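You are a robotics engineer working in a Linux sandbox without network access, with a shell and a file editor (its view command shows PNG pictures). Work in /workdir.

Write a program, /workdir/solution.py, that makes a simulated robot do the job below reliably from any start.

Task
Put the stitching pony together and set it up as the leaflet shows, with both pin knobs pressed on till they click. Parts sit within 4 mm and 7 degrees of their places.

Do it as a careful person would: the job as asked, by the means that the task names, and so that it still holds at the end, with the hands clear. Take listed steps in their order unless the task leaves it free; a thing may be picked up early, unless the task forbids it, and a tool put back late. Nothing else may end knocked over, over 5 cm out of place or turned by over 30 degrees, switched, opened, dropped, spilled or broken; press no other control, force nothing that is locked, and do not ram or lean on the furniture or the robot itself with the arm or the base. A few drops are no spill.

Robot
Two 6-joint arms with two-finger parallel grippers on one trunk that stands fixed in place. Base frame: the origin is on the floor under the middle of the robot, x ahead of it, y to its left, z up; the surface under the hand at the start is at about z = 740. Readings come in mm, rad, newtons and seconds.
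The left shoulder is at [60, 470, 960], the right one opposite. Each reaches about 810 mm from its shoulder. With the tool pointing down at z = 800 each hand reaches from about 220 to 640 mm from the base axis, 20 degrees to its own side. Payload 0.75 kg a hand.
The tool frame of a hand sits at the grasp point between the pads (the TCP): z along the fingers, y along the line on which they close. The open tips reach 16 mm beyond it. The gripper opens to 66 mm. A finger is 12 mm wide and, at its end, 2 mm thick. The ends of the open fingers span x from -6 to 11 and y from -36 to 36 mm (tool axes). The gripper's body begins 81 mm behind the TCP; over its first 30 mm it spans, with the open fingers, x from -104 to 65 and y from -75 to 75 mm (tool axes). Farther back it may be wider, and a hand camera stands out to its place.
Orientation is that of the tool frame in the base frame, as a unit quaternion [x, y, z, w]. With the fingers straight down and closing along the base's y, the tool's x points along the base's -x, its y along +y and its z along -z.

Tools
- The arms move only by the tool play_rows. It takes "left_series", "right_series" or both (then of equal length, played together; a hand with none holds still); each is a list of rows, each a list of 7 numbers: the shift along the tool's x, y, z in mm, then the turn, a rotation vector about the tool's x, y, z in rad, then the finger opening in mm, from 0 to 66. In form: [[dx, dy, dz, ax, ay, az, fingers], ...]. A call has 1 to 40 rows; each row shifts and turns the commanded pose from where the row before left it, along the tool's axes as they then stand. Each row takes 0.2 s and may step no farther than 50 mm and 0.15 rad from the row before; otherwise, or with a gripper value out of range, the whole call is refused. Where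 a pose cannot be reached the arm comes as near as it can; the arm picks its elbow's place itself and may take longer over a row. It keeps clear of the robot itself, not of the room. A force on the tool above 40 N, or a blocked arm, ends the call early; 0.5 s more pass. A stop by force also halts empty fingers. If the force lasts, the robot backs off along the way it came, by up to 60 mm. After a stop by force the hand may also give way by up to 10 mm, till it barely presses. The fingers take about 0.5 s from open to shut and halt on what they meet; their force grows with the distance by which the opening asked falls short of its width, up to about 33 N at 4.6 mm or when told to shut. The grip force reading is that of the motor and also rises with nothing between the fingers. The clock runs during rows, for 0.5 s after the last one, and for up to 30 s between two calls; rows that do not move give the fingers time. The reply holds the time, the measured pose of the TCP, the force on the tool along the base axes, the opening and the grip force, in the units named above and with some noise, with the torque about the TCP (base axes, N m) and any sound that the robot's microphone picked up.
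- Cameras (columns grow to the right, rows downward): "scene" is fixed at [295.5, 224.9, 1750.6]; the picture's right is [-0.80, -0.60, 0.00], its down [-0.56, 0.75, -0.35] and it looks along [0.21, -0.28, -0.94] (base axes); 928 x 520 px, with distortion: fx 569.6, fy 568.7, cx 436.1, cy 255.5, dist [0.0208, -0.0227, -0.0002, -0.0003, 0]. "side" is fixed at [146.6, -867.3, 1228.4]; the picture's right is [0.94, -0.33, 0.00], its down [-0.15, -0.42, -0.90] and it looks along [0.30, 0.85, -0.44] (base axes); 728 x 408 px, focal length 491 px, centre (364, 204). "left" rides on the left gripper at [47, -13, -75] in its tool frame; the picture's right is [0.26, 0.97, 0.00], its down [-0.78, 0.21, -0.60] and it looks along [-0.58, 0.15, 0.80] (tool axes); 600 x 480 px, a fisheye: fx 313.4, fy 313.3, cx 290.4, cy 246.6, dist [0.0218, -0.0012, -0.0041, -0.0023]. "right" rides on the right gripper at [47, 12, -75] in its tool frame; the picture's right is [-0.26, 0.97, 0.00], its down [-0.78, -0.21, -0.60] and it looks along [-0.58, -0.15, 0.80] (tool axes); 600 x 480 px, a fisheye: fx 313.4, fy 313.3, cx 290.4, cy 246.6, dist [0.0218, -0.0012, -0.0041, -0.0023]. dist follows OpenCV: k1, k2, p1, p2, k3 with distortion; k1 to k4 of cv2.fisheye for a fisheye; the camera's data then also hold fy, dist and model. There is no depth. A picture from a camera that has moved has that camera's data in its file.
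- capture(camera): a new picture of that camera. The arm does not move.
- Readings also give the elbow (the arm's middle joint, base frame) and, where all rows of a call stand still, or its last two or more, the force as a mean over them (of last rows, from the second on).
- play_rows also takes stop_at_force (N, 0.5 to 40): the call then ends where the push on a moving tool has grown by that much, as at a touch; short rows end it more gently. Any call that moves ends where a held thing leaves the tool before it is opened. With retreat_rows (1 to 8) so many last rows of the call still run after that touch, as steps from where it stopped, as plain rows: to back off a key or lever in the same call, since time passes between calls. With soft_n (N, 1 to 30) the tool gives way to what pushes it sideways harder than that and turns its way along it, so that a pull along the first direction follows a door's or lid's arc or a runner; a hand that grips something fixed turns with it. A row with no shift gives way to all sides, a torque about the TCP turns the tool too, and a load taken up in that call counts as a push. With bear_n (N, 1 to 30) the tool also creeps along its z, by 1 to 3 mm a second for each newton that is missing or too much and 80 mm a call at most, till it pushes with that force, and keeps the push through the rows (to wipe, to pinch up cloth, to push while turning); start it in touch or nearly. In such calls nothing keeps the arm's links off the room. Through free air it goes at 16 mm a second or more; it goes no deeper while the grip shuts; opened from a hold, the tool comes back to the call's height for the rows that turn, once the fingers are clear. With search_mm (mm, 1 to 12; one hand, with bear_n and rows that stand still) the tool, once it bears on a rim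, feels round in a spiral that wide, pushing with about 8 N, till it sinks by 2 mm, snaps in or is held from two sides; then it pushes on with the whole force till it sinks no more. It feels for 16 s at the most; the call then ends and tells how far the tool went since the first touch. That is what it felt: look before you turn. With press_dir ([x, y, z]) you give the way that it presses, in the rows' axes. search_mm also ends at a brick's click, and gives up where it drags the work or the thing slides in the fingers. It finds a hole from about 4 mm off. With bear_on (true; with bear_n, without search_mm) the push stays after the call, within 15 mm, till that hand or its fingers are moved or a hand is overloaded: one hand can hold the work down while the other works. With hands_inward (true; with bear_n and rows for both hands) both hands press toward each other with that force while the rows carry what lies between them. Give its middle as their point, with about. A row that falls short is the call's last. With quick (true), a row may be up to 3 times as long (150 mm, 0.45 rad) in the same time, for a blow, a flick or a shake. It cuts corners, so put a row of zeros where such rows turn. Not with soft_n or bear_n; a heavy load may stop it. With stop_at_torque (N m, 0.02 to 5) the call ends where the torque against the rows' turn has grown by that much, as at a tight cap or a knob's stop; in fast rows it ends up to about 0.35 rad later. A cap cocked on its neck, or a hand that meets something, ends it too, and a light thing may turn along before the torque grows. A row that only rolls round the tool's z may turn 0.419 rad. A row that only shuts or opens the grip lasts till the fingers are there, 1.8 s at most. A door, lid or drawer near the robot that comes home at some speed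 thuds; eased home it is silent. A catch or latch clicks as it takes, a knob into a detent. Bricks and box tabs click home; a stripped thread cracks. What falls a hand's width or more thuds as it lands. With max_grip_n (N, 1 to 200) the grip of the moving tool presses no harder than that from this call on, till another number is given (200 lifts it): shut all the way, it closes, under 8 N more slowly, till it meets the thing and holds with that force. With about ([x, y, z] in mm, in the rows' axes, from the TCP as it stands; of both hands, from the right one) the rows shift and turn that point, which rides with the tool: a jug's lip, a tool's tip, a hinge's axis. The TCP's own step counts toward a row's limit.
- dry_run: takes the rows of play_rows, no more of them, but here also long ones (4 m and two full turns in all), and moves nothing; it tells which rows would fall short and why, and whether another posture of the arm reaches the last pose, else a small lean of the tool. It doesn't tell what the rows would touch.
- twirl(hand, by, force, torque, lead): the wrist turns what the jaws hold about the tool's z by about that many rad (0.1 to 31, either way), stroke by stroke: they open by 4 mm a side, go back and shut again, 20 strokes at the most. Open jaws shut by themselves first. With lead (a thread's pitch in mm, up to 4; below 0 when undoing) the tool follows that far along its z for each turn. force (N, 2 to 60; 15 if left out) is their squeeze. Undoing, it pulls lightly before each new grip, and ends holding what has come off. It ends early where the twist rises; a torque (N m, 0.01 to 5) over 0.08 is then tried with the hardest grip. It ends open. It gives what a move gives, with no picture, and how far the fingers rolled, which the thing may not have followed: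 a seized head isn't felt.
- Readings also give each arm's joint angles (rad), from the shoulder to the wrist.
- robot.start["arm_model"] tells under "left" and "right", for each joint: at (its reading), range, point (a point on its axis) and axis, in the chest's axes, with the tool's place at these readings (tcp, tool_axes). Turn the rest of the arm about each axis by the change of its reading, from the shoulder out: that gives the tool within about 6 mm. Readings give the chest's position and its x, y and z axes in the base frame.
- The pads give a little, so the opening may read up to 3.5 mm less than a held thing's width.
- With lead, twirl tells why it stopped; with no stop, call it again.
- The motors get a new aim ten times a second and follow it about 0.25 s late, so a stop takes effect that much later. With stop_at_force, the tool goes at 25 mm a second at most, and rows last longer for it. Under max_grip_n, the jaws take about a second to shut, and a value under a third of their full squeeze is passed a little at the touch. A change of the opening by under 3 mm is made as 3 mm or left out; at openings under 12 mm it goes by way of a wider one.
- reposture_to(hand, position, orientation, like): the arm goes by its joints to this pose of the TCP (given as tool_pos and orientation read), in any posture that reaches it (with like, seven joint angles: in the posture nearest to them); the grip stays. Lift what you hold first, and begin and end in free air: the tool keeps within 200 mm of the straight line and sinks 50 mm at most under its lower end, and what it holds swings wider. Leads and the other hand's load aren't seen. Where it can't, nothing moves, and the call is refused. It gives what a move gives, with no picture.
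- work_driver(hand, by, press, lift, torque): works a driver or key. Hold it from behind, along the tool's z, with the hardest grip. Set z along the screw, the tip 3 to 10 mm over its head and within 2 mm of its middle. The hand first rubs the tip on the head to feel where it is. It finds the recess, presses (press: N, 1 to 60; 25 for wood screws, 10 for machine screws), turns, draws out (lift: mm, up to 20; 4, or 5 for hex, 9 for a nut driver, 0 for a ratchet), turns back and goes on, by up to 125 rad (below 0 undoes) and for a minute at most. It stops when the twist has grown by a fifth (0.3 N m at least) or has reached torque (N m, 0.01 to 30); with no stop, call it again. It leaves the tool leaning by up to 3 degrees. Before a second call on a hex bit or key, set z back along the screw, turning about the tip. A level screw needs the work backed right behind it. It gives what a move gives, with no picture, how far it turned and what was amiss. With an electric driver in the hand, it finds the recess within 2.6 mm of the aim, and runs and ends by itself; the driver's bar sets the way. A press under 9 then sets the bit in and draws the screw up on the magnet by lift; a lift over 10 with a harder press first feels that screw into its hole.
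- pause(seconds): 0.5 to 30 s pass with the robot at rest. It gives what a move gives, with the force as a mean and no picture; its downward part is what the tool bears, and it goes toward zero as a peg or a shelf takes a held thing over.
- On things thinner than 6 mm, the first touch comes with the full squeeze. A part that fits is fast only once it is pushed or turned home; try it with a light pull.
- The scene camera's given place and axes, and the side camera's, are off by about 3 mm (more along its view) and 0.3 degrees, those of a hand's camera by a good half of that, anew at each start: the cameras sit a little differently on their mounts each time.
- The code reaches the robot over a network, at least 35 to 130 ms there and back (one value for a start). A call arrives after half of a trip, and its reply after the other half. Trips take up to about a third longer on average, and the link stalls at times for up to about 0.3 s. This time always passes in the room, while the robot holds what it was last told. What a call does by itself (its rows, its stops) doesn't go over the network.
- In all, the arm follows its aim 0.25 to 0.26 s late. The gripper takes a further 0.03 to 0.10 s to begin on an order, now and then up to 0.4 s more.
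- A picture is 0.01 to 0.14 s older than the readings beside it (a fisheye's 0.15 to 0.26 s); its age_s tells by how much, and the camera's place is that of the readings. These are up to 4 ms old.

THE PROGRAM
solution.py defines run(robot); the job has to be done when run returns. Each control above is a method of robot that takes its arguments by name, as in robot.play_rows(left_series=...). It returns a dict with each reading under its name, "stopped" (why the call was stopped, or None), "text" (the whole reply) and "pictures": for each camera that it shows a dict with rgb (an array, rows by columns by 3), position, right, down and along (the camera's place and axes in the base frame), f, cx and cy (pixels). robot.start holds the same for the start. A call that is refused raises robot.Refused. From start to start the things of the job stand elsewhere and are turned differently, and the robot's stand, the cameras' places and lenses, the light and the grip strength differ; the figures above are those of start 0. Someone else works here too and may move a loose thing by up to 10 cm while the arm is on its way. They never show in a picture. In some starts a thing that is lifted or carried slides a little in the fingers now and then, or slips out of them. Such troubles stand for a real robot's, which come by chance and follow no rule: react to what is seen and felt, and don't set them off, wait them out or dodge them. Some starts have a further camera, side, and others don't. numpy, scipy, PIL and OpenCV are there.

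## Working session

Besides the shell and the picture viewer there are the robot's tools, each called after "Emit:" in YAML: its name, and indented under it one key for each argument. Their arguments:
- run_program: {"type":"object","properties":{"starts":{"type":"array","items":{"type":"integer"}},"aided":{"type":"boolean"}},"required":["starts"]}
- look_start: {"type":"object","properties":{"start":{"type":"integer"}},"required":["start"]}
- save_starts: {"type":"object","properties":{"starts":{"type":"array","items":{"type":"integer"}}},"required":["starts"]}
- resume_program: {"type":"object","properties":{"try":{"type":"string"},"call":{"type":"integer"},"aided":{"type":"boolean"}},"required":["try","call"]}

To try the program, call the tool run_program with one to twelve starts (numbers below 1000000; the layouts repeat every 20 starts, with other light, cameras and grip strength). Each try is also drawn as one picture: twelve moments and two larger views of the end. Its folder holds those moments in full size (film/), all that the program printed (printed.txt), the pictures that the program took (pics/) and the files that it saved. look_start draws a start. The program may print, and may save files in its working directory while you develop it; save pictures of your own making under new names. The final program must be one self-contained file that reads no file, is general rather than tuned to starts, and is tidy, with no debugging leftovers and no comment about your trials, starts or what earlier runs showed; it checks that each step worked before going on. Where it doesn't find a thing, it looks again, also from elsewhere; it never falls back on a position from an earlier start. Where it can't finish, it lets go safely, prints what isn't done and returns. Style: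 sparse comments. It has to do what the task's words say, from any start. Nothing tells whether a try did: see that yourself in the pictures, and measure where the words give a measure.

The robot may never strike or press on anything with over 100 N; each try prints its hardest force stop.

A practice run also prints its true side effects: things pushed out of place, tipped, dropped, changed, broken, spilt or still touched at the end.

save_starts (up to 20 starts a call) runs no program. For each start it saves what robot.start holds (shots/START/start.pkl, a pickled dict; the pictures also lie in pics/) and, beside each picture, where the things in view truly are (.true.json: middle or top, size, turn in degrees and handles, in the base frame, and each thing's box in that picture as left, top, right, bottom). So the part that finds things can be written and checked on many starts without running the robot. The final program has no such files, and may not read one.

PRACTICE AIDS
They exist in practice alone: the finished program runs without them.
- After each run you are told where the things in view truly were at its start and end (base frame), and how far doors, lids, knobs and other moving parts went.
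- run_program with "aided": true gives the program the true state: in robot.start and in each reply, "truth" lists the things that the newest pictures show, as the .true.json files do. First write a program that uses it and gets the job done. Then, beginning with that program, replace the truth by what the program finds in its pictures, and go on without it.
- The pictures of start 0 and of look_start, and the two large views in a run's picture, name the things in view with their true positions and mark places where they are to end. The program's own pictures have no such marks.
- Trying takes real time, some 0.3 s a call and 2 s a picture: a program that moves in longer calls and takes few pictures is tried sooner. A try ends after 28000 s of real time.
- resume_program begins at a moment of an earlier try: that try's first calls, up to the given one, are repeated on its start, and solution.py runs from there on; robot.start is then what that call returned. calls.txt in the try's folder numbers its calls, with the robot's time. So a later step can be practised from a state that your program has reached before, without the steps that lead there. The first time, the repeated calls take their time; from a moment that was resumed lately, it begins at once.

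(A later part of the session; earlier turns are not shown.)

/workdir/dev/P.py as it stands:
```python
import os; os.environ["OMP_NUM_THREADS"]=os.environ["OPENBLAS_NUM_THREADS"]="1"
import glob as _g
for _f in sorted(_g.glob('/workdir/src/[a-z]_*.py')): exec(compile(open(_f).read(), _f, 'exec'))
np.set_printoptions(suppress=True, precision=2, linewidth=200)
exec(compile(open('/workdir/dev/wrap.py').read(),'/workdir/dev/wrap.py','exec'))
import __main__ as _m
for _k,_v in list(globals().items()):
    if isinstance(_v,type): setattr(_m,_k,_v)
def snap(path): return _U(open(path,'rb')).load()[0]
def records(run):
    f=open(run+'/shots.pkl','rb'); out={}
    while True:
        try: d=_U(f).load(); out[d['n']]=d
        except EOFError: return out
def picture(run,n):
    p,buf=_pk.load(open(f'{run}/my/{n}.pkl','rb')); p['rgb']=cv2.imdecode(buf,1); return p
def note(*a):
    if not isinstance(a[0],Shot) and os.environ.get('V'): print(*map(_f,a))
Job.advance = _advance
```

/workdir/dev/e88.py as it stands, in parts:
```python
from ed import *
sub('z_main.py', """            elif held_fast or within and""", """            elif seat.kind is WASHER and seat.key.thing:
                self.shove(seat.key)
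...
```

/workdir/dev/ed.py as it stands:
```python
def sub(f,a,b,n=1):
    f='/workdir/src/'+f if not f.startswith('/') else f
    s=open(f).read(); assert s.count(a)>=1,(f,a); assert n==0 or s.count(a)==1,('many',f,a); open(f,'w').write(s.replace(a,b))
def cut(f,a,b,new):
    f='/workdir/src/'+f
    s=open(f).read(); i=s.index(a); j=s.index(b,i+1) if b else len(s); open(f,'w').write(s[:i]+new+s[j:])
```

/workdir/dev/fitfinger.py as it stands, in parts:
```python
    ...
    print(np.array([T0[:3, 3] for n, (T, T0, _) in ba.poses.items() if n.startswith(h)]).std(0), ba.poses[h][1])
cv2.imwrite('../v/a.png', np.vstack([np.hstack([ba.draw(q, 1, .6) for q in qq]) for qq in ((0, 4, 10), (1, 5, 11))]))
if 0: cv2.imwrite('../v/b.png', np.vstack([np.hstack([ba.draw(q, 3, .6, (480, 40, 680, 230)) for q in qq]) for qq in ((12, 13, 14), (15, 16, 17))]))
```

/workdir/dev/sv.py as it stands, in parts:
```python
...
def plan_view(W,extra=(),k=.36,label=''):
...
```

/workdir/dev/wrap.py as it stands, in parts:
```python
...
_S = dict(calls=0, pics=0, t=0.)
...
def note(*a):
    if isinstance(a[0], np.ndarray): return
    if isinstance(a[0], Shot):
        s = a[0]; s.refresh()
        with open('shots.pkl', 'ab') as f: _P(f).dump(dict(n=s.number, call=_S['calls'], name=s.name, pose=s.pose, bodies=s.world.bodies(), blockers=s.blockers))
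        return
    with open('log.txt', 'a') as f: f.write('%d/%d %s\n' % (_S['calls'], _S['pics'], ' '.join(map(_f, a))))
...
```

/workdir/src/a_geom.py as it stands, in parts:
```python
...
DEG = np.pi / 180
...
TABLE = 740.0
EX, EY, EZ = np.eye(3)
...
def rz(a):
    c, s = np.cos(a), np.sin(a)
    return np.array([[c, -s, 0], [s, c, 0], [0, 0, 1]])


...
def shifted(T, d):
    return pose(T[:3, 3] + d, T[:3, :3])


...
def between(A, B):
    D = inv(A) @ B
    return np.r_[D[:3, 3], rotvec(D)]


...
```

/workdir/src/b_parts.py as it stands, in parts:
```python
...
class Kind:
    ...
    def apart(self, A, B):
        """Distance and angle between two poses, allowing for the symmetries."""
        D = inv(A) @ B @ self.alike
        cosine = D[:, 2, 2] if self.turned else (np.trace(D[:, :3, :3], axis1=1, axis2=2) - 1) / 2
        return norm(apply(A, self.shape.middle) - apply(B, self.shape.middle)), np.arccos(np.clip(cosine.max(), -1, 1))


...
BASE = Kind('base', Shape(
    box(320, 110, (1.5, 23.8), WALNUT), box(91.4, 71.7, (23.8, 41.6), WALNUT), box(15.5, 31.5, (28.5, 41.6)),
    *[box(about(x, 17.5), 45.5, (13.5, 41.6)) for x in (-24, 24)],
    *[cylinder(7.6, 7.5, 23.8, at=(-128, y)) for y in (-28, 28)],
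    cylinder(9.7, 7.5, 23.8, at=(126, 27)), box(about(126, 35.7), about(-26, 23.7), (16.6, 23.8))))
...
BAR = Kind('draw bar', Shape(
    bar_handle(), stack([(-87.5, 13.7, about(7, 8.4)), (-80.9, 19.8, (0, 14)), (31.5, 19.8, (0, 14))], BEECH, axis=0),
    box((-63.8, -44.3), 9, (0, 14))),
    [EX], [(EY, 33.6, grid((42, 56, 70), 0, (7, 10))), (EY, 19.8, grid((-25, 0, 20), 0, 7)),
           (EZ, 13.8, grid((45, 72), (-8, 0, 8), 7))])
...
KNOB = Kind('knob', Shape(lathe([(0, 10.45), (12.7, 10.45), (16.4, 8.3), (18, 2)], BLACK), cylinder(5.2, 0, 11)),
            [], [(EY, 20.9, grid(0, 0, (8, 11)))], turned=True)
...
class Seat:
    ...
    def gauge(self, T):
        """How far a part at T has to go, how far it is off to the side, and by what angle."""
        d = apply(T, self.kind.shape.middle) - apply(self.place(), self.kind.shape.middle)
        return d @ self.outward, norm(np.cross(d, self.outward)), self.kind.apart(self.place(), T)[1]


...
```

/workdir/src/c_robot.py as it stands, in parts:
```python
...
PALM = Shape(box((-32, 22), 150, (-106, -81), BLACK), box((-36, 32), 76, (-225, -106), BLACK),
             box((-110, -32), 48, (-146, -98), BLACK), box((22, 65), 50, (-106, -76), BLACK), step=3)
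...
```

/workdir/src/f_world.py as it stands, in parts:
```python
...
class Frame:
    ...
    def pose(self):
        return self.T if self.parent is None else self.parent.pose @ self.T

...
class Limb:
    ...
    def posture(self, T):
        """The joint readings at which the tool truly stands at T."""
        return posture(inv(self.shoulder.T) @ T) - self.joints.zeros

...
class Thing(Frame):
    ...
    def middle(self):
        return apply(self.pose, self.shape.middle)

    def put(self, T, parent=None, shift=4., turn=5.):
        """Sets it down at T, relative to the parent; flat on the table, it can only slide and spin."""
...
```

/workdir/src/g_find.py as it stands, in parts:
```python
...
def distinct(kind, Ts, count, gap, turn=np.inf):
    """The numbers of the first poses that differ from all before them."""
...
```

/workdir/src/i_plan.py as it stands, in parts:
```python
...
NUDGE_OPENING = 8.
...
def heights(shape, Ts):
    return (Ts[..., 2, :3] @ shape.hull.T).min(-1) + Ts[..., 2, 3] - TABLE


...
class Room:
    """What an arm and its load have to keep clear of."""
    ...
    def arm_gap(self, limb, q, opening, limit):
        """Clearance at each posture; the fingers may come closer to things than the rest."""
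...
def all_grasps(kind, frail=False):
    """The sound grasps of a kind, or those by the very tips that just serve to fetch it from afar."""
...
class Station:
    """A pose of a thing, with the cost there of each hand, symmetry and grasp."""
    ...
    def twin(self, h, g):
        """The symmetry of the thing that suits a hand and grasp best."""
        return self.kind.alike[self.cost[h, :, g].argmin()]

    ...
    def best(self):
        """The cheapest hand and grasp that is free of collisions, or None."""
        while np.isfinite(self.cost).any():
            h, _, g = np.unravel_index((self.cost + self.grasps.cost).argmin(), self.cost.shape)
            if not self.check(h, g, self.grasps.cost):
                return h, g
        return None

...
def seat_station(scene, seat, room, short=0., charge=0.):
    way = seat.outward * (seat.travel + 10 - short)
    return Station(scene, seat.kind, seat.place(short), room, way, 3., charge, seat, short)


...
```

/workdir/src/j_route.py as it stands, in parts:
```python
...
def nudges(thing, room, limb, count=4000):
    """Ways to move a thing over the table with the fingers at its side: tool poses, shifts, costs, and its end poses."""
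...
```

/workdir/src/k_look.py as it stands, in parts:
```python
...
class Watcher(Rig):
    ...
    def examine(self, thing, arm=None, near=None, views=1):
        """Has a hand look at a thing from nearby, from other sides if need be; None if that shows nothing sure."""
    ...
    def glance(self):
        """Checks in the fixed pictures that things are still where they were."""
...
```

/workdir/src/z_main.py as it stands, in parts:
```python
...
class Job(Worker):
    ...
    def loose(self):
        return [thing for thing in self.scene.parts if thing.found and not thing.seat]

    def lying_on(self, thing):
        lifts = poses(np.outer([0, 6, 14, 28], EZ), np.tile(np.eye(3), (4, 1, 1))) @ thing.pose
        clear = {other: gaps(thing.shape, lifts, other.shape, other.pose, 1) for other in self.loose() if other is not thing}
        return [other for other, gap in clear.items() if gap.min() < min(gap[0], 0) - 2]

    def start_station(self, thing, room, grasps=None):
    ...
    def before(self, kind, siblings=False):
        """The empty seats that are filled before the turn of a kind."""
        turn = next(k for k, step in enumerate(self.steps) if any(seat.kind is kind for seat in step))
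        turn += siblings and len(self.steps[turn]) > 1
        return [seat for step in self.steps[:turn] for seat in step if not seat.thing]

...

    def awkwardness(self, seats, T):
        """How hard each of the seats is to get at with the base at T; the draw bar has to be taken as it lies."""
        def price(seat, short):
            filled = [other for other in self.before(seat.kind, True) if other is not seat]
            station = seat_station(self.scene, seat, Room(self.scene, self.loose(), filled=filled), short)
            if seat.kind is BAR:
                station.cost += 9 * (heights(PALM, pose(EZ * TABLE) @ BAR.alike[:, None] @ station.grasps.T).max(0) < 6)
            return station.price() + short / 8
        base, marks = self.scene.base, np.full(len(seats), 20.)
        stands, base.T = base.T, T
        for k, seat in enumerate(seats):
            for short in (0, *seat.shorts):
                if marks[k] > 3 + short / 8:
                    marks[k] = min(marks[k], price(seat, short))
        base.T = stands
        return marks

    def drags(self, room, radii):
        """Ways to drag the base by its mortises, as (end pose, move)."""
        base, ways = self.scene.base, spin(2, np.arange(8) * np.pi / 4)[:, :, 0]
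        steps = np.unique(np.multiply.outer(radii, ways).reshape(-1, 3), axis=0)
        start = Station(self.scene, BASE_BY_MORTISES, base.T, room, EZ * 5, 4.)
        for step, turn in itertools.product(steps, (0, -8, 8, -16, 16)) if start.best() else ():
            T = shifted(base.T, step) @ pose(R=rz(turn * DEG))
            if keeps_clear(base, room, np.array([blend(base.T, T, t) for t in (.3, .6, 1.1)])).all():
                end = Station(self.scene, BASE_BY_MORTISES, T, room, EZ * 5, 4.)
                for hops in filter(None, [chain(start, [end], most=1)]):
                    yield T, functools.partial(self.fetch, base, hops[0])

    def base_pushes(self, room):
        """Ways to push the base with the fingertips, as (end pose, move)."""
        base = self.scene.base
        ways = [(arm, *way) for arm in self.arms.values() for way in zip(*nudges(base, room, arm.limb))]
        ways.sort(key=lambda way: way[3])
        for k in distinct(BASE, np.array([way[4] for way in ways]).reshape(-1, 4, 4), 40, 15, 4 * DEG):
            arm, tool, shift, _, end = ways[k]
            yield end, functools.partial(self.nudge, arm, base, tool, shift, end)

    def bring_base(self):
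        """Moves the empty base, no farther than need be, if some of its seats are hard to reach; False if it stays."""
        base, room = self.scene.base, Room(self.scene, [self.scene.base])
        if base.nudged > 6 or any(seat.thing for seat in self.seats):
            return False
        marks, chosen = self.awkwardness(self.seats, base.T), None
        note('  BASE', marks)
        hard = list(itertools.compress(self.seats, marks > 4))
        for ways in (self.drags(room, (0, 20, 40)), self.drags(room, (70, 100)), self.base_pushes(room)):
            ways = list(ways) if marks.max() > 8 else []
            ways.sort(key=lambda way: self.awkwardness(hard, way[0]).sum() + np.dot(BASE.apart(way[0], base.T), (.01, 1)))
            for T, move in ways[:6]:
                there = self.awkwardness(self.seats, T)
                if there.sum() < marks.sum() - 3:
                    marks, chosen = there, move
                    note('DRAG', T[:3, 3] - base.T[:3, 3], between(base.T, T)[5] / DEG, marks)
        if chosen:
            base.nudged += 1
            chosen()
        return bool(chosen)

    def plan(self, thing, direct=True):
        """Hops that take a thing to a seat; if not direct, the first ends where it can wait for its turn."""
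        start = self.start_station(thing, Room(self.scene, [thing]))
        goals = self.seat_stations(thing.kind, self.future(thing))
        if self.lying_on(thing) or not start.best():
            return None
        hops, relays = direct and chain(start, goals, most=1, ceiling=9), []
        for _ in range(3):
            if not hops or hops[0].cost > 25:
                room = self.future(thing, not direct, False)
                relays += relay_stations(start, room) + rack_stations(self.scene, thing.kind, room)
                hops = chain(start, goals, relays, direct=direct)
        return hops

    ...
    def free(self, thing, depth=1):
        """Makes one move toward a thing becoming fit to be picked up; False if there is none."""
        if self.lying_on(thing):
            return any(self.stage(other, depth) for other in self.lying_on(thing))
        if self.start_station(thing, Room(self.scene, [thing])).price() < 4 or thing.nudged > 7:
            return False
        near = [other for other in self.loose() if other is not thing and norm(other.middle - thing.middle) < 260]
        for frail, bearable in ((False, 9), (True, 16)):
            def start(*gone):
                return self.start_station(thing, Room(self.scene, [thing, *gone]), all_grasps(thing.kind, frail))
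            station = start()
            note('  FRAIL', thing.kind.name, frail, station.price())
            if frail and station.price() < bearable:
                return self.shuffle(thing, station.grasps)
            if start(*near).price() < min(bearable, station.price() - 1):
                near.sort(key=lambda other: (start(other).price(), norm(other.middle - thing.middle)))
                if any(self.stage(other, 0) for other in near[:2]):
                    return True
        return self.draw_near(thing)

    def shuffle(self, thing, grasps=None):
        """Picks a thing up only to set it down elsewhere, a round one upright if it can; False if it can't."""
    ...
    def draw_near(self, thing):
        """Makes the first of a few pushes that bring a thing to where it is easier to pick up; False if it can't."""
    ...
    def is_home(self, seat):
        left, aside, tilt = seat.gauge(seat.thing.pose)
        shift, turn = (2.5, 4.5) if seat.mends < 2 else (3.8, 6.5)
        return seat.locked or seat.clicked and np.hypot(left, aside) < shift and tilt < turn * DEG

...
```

```bash
cd /workdir/dev; rm -rf /tmp/src_bak12; cp -r ../src /tmp/src_bak12; cat > e89.py <<'E'
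from ed import *
cut('z_main.py','    def awkwardness(','    def drags(','''    def awkwardness(self, wants, T):
        """How hard each seat or loose part is to get at with the base at T; the draw bar has to be taken as it lies."""
        def price(seat, short):
            filled = [other for other in self.before(seat.kind, True) if other is not seat]
            station = seat_station(self.scene, seat, Room(self.scene, self.loose(), filled=filled), short)
            if seat.kind is BAR:
                station.cost += 9 * (heights(PALM, pose(EZ * TABLE) @ BAR.alike[:, None] @ station.grasps.T).max(0) < 6)
            return station.price() + short / 8
        base, marks = self.scene.base, np.full(len(wants), 20.)
        stands, base.T = base.T, T
        for k, want in enumerate(wants):
            for short in (0, *want.shorts) if want in self.seats else ():
                if marks[k] > 3 + short / 8:
                    marks[k] = min(marks[k], price(want, short))
            for frail in (False, True) if want in self.scene.parts else ():
                station = self.start_station(want, Room(self.scene, [want]), all_grasps(want.kind, frail))
                marks[k] = min(marks[k], station.price())
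        base.T = stands
        return marks

''')
cut('z_main.py','    def base_pushes(','    def plan(','''    def base_pushes(self, room):
        """Ways to push the base with the fingertips, clear of what stands on it, as (end pose, move)."""
        base, built = self.scene.base, Room(self.scene, [self.scene.base])
        ways = [(arm, *way) for arm in self.arms.values() for way in zip(*nudges(base, room, arm.limb))]
        ways = [way for way in sorted(ways, key=lambda way: way[3])
                if built.arm_gap(way[0].limb, way[0].posture(way[1])[None], NUDGE_OPENING, 12)[0] > min(1 + len(self.load()), 10)]
        for k in distinct(BASE, np.array([way[4] for way in ways]).reshape(-1, 4, 4), 40, 15, 4 * DEG):
            arm, tool, shift, _, end = ways[k]
            yield end, functools.partial(self.nudge, arm, base, tool, shift, end)

    def bring_base(self, *hemmed):
        """Moves the base, no farther than need be, if it hems in parts or its seats are hard to reach; False if it stays."""
        base, load = self.scene.base, self.load()
        if base.nudged > 6 or load and not hemmed:
            return False
        room, wants = Room(self.scene, [base] + load), [seat for seat in self.seats if not seat.thing] + list(hemmed)
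        marks, chosen = self.awkwardness(wants, base.T), None
        note('  BASE', marks)
        hard = list(itertools.compress(wants, marks > 4))
        for ways in [self.drags(room, radii) for radii in ((0, 20, 40), (70, 100)) if not load] + [self.base_pushes(room)]:
            ways = list(ways) if marks.max() > 8 else []
            ways.sort(key=lambda way: self.awkwardness(hard, way[0]).sum() + np.dot(BASE.apart(way[0], base.T), (.01, 1)))
            for T, move in ways[:6]:
                there = self.awkwardness(wants, T)
                if there.sum() < marks.sum() - 3:
                    marks, chosen = there, move
                    note('DRAG', T[:3, 3] - base.T[:3, 3], between(base.T, T)[5] / DEG, marks)
        if chosen:
            base.nudged += 1
            chosen()
        return bool(chosen)

''')
sub('z_main.py','''    def lying_on(self''','''    def load(self):
        return [seat.thing for seat in self.seats if seat.thing]

    def lying_on(self''')
sub('z_main.py','''        return self.draw_near(thing)

''','''        return self.draw_near(thing) or self.bring_base(thing)

''')
E
PYTHONPATH=. python3 e89.py; cat > t47.py <<'E'
from sv import *
import sys,time
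for n in sys.argv[1:]:
    job=snap('/workdir/runs/049_start134/snap%s.pkl'%n)
    W=job.scene
    k=[t for t in W.parts if t.kind is KNOB and t.middle[0]>600][0]
    if n=='72': k.put(shifted(k.pose,np.r_[632.08,15.86,749]-k.middle))
    job.fetch=lambda *a: print('FETCH',a[1].hand,a[1].end.T[:3,3]); job.nudge=lambda arm,b,T,s,e: print('NUDGE',arm.hand,s,T[:3,3],T[:3,2])
    t=time.time(); print(n,job.bring_base(k),time.time()-t)
E
V=1 python3 t47.py 72 196 1226
```

```text
  BASE [0.0 0.5 1.2 1.1 1.1 0.9 2.3 0.5 0.0 0.0 0.0 0.0 0.8 0.8 0.1 1.3 20.0]
72 False 74.31746435165405
  BASE [0.5 1.2 1.1 1.1 0.9 2.3 0.5 0.0 0.0 0.0 0.0 0.8 0.8 0.1 1.3 20.0]
196 False 41.953651666641235
  BASE [0.8 0.2 1.3 20.0]
1226 False 10.893259763717651
```

```bash
cd /workdir/dev; cat > t48.py <<'E'
from sv import *
import sys,time
job=snap('/workdir/runs/049_start134/snap72.pkl')
W=job.scene
k=[t for t in W.parts if t.kind is KNOB and t.middle[0]>600][0]
k.put(shifted(k.pose,np.r_[632.08,15.86,749]-k.middle))
print(k.middle)
for dx in (0,-15,-30,-45,-60):
    print(dx,[ '%.1f'%job.awkwardness([k],shifted(W.base.T,np.array([dx,dy,0.])))[0] for dy in (-100,-50,0,50,100)])
room=Room(W,[W.base])
for ways in (job.drags(room,(0,20,40)),job.drags(room,(70,100)),job.base_pushes(room)):
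    print([(tuple(np.round(T[:2,3]-W.base.T[:2,3]).astype(int).tolist()),round(between(W.base.T,T)[5]/DEG)) for T,_ in ways])
cv2.imwrite('../v/a.png',plan_view(W,k=.8))
s=Station(W,KNOB,k.pose,Room(W,W.things))
h,g=s.best(); T=k.pose@s.twin(h,g)@s.grasps.T[g]; print(T, W.limbs['left'].posture(T))
E
python3 t48.py
```

```text
[632.08  15.86 749.00]
0 ['11.4', '20.0', '20.0', '20.0', '4.3']
-15 ['8.0', '20.0', '20.0', '20.0', '3.9']
-30 ['4.1', '8.1', '20.0', '20.0', '3.9']
-45 ['7.6', '7.9', '8.3', '8.3', '7.6']
-60 ['3.3', '3.3', '3.3', '3.3', '3.3']
[((-20, 0), 8), ((-14, -14), 0), ((-14, -14), 8), ((-14, -14), 16), ((-14, 14), 0), ((-14, 14), 8), ((-14, 14), 16), ((0, -20), 0), ((0, -20), -8), ((0, -20), 16), ((0, 0), 0), ((0, 0), -8), ((0, 0), 8), ((0, 0), 16), ((0, 20), 0), ((0, 20), -8), ((0, 20), 8), ((0, 20), 16), ((14, -14), 0), ((14, -14), -8), ((14, -14), 8), ((14, -14), -16), ((14, 14), 0), ((14, 14), -8), ((14, 14), 8), ((14, 14), -16), ((20, 0), 0), ((20, 0), -8), ((20, 0), -16), ((28, 28), -8)]
[]
[((1, 30), -3), ((14, 10), 5), ((20, -1), -8), ((16, 35), 2), ((-12, -6), 8), ((10, 3), -13), ((18, -7), -3), ((-17, -14), 16), ((26, 11), -3), ((-21, 1), 3), ((14, 10), 11), ((-11, 12), 16), ((13, 23), -20), ((-27, 14), 15), ((9, -4), 11), ((-4, -20), 2), ((25, -10), -21)]
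[[  0.61  -0.50   0.61 622.89]
 [ -0.35  -0.87  -0.35  21.15]
 [  0.71   0.00  -0.71 757.36]
 [  0.00   0.00   0.00   1.00]] [-0.69  1.18  0.80  0.26  0.38  2.67]
```

View /workdir/v/a.png

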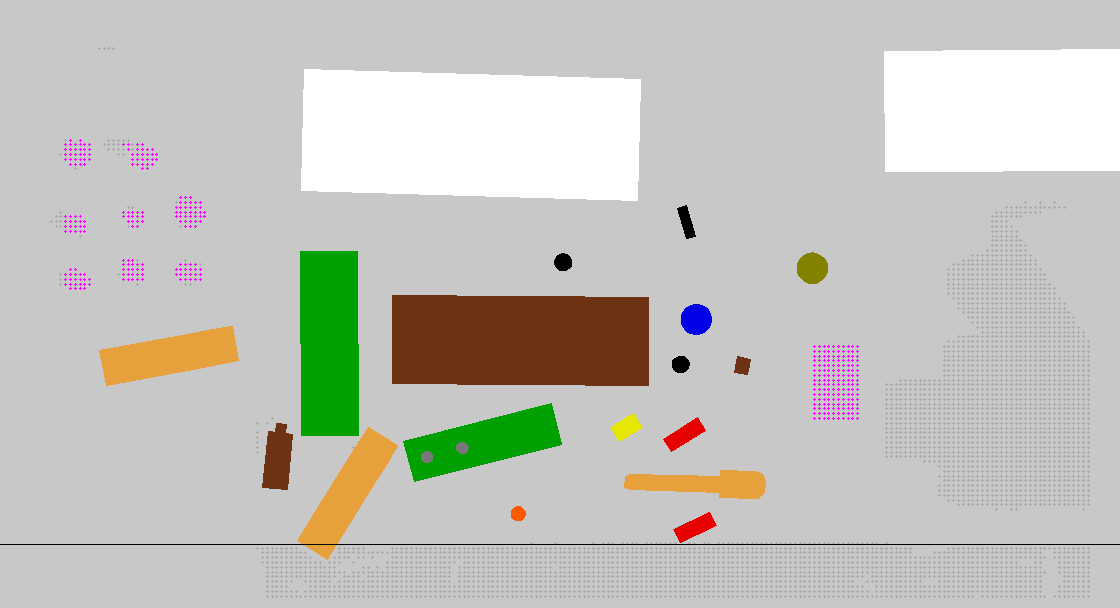

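```bash
cd /workdir/dev; cat > t48.py <<'E'
from sv import *
import sys,time
job=snap('/workdir/runs/049_start134/snap72.pkl')
W=job.scene
k=[t for t in W.parts if t.kind is KNOB and t.middle[0]>600][0]
k.put(shifted(k.pose,np.r_[632.08,15.86,749]-k.middle))
T0=W.base.T
for dx,a in ((0,0),(-14,0),(-20,8),(-20,-8),(-27,15),(-40,0),(-200,0)):
    W.base.T=shifted(T0,np.array([dx,0,0.]))@pose(R=rz(a*DEG))
    room=Room(W,[k])
    print(dx,a,job.awkwardness([k],W.base.T),[(h,[(np.round(s[:2]).tolist(),round(c,1)) for s,c in list(zip(*nudges(k,room,l,n)[1:3]))[:3]]) for h,l in W.limbs.items() for n in (4000,40000)])
E
python3 t48.py
```

```text
0 0 [20.00] [('left', []), ('left', []), ('right', []), ('right', [])]
-14 0 [20.00] [('left', []), ('left', []), ('right', []), ('right', [])]
-20 8 [20.00] [('left', []), ('left', []), ('right', []), ('right', [])]
-20 -8 [20.00] [('left', []), ('left', []), ('right', []), ('right', [])]
-27 15 [20.00] [('left', []), ('left', []), ('right', []), ('right', [])]
-40 0 [20.00] [('left', []), ('left', []), ('right', []), ('right', [])]
-200 0 [2.72] [('left', [([-44.0, -39.0], np.float64(6.6)), ([40.0, 44.0], np.float64(3.7)), ([-20.0, -20.0], np.float64(3.1))]), ('left', [([-5.0, -43.0], np.float64(4.9)), ([-46.0, -47.0], np.float64(4.9)), ([17.0, 12.0], np.float64(4.1))]), ('right', []), ('right', [])]
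```

```bash
cd /workdir/dev; cat build.py; cat exp_drop.py; cat L.sh; cat > exp_push.py <<'E'
_adv0 = Job.advance
def _adv_push(self):
    _S['n'] = _S.get('n', 0) + 1
    base = self.scene.base
    if _S['n'] <= 3:
        ways = list(self.base_pushes(Room(self.scene, [base] + self.load())))
        note('WAYS', [(T[:2, 3] - base.T[:2, 3], between(base.T, T)[5] / DEG) for T, _ in ways])
        T, move = max(ways, key=lambda w: BASE.apart(w[0], base.T)[0])
        note('PUSH', T[:2, 3] - base.T[:2, 3], between(base.T, T)[5] / DEG)
        move()
        note('AFTER', base.T[:3, 3], [(s.kind.name, bool(self.is_home(s))) for s in self.seats if s.thing])
        return True
    if _S['n'] == 4:
        self.glance()
        for t in self.load(): note('GAUGE', t.kind.name, self.examine(t), np.array(t.seat.gauge(t.pose)) * [1, 1, 1 / DEG])
    return False
Job.advance = _adv_push
E
python3 build.py calls=2300 exp=exp_push.py resume=/workdir/runs/049_start134/snap1226.pkl
```

```text
"""build.py [final] [key=value ...]"""
import glob,sys,json,re
def source(): return '\n\n'.join(open(f).read().rstrip('\n')+'\n' for f in sorted(glob.glob('/workdir/src/[a-z]_*.py')))
if __name__=='__main__':
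    s=source()
    if 'final' in sys.argv: s=re.sub(r'(?m)^ *note\(.*\n','',s)
    else:
        s='import os; os.environ["OMP_NUM_THREADS"]=os.environ["OPENBLAS_NUM_THREADS"]="1"\n'+s+''.join(open('/workdir/dev/'+a[4:]).read() for a in sys.argv if a.startswith('exp='))+open('/workdir/dev/wrap.py').read()
        json.dump({k:(int(v) if v.isdigit() else v) for k,v in (a.split('=') for a in sys.argv[1:])},open('/workdir/dev/cfg.json','w'))
    compile(s,'solution.py','exec'); open('/workdir/solution.py','w').write(s)

import os as _o
_START = int(_o.getcwd().split('start')[-1])
_winit = Worker.__init__
def _winit2(self, robot):
    _winit(self, robot)
    if _START >= 1000:
        _CFG['seats'] = 8
        if _START % 4 == 2: self.steps = [self.steps[k] for k in (6, 7, 8, 9, 0, 1, 2, 3, 4, 5)]
    self.dropped = set()
Worker.__init__ = _winit2
_deliver = Worker.deliver
def _deliver2(self, arm):
    thing = arm.held
    if _START >= 1000 and thing not in self.dropped and arm.goal and arm.goal.seat and thing is not self.scene.base:
        self.dropped.add(thing)
        T = shifted(arm.tool, (arm.goal.T[:3, 3] - thing.pose[:3, 3]) * [1, 1, 0] * RNG.uniform(.2, .6) + EZ * 40)
        self.go(arm, arm.posture(T))
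        note('PLAN DROP', thing.kind.name, thing.middle)
        arm.grip(min(arm.hold + 15, OPEN)); arm.grip(0.)
        raise Trouble('dropped on purpose')
    return _deliver(self, arm)
Worker.deliver = _deliver2
#!/bin/bash
# L.sh run : the main events of a log
grep -hE "PLAN|SEATED|TROUBLE|CRASH|MEND|MISSING|HINT|FOUND|TOUR|TEXT|PRINT|== end|FINAL|STAGE|NUDGE|FRAIL|SHOVE|VET|DRAG|BASE|FELT|SHUFFLE|reversed" /workdir/runs/$1/log.txt | cut -c1-${2:-170}
```

Emit:
resume_program:
  try: "049_start134"
  call: 1226

```text
start 134: the program ran to its end; ended at 1831 s after 54 calls; force stops 0; side effects: none; picture: runs/050_start134/film.png
truly, at the start (base frame, mm): stitching pony base middle [534.0, 66.0, 761.0], turned -91.0 degrees; spacer block middle [390.0, 369.0, 762.0], turned -96.0 degrees; pony jaw middle [447.0, 392.0, 774.0], turned 15.0 degrees; leather jaw cover middle [414.0, -138.0, 751.0], turned 32.0 degrees; pony jaw middle [343.0, 282.0, 754.0], turned 105.0 degrees; leather jaw cover middle [299.0, -151.0, 751.0], turned -154.0 degrees; draw bar middle [353.0, -151.0, 747.0], turned -92.0 degrees; leather washer middle [681.0, -142.0, 757.0], turned 106.0 degrees; wedge middle [500.0, -211.0, 768.0], turned 77.0 degrees; reel pin middle [388.0, 184.0, 785.0], turned -76.0 degrees; thread reel middle [622.0, -298.0, 764.0], turned -172.0 degrees; reel pin middle [399.0, 139.0, 785.0], turned -76.0 degrees; thread reel middle [559.0, -153.0, 764.0], turned -54.0 degrees; needle case middle [317.0, 70.0, 771.0], turned -4.0 degrees; beeswax block middle [424.0, -66.0, 752.0], turned -59.0 degrees; pin knob middle [632.0, 79.0, 749.0], turned -128.0 degrees
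truly, at the end (base frame, mm): stitching pony base middle [563.0, 87.0, 761.0], turned -90.0 degrees; spacer block middle [563.0, 86.0, 811.0], turned 90.0 degrees; pony jaw middle [563.0, 104.0, 838.0], turned 90.0 degrees; leather jaw cover middle [563.0, 96.0, 913.0], turned 90.0 degrees; pony jaw middle [563.0, 69.0, 838.0], turned -90.0 degrees; leather jaw cover middle [563.0, 76.0, 913.0], turned 89.0 degrees; draw bar middle [563.0, 85.0, 817.0], turned -92.0 degrees; leather washer middle [564.0, 124.0, 817.0], turned 90.0 degrees; wedge middle [564.0, 140.0, 823.0], turned -90.0 degrees; reel pin middle [591.0, 214.0, 787.0], turned 79.0 degrees; thread reel middle [535.0, 214.0, 788.0], turned -176.0 degrees; thread reel middle [591.0, 214.0, 788.0], turned -132.0 degrees; needle case middle [317.0, 70.0, 771.0], turned -4.0 degrees; beeswax block middle [424.0, -66.0, 752.0], turned -59.0 degrees; pin knob middle [630.0, 13.0, 749.0], turned -127.0 degrees; pin knob middle [535.0, 214.0, 825.0], turned -126.0 degrees
truly, parts that move: green mailer left front ear turns from 90 (shut) to 0 (open) degrees: -0 at the start, -0 to -0 on the way, -0 at the end
```

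```bash
cd /workdir; grep -E "WAYS|PUSH|AFTER|GAUGE|NUDGED|nudge|TROUBLE|CRASH|PRINT" runs/050_start134/log.txt | cut -c1-260
```

```text
1226/361 WAYS (([2.5 21.7] -1.90) ([8.4 2.9] 7.66) ([4.9 39.1] 1.01) ([37.5 8.0] -20.56))
1226/361 PUSH [4.9 39.1] 1.01
1232/362   nudge [13.7 -17.4 1.1] [-11.3 -15.5 7.8]
1235/363   NUDGED True [4.3 -19.3 0.1] 2.12
1235/363 AFTER [549.2 89.3 740.0] ((spacer True) (jaw True) (jaw True) (cover True) (cover True) (draw bar True) (washer True) (wedge True) (reel pin True) (reel pin True) (blue reel True) (gold reel True) (knob True))
1235/363 WAYS (([15.9 5.2] -4.90))
1235/363 PUSH [15.9 5.2] -4.90
1241/364   nudge [-1.8 -4.0 -0.0] [-7.0 4.6 4.3]
1245/365   NUDGED True [-0.5 -4.6 -0.1] 2.53
1245/365 AFTER [564.5 89.9 739.9] ((spacer True) (jaw True) (jaw True) (cover True) (cover True) (draw bar True) (washer True) (wedge True) (reel pin True) (reel pin True) (blue reel True) (gold reel True) (knob True))
1245/365 WAYS ()
1245/365 TROUBLE CRASH Traceback (most recent call last):|  File "solution.py", line 3083, in work|    if not self.advance():|           ~~~~~~~~~~~~^^|  File "solution.py", line 3182, in _advance2|    return _advance(self)|  File "solution.py", line 3118, in 
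1251/368 GAUGE spacer True [0.6 0.4 0.9]
1253/369 GAUGE jaw True [0.4 0.4 0.2]
1255/370 GAUGE jaw True [0.5 0.7 1.1]
1257/371 GAUGE cover True [-0.2 0.6 0.8]
1259/372 GAUGE cover True [-0.6 0.3 0.4]
1261/373 GAUGE draw bar True [0.4 0.5 1.5]
1263/374 GAUGE washer True [0.2 1.2 2.4]
1265/375 GAUGE wedge True [0.9 0.1 4.1]
1267/376 GAUGE reel pin True [0.6 0.3 0.7]
1271/378 GAUGE reel pin None [0.9 0.4 0.3]
1273/379 GAUGE blue reel True [0.5 1.0 0.5]
1275/380 GAUGE gold reel True [-1.0 0.4 0.3]
1277/381 GAUGE knob True [-0.1 0.3 0.0]
1280/381 PRINT Not done: knob, needle case, beeswax
```

```bash
cd /workdir/dev; python3 build.py calls=2300; df -h /workdir | tail -1
```

```text
/dev/vda        252G   17G   65G  21% /
```

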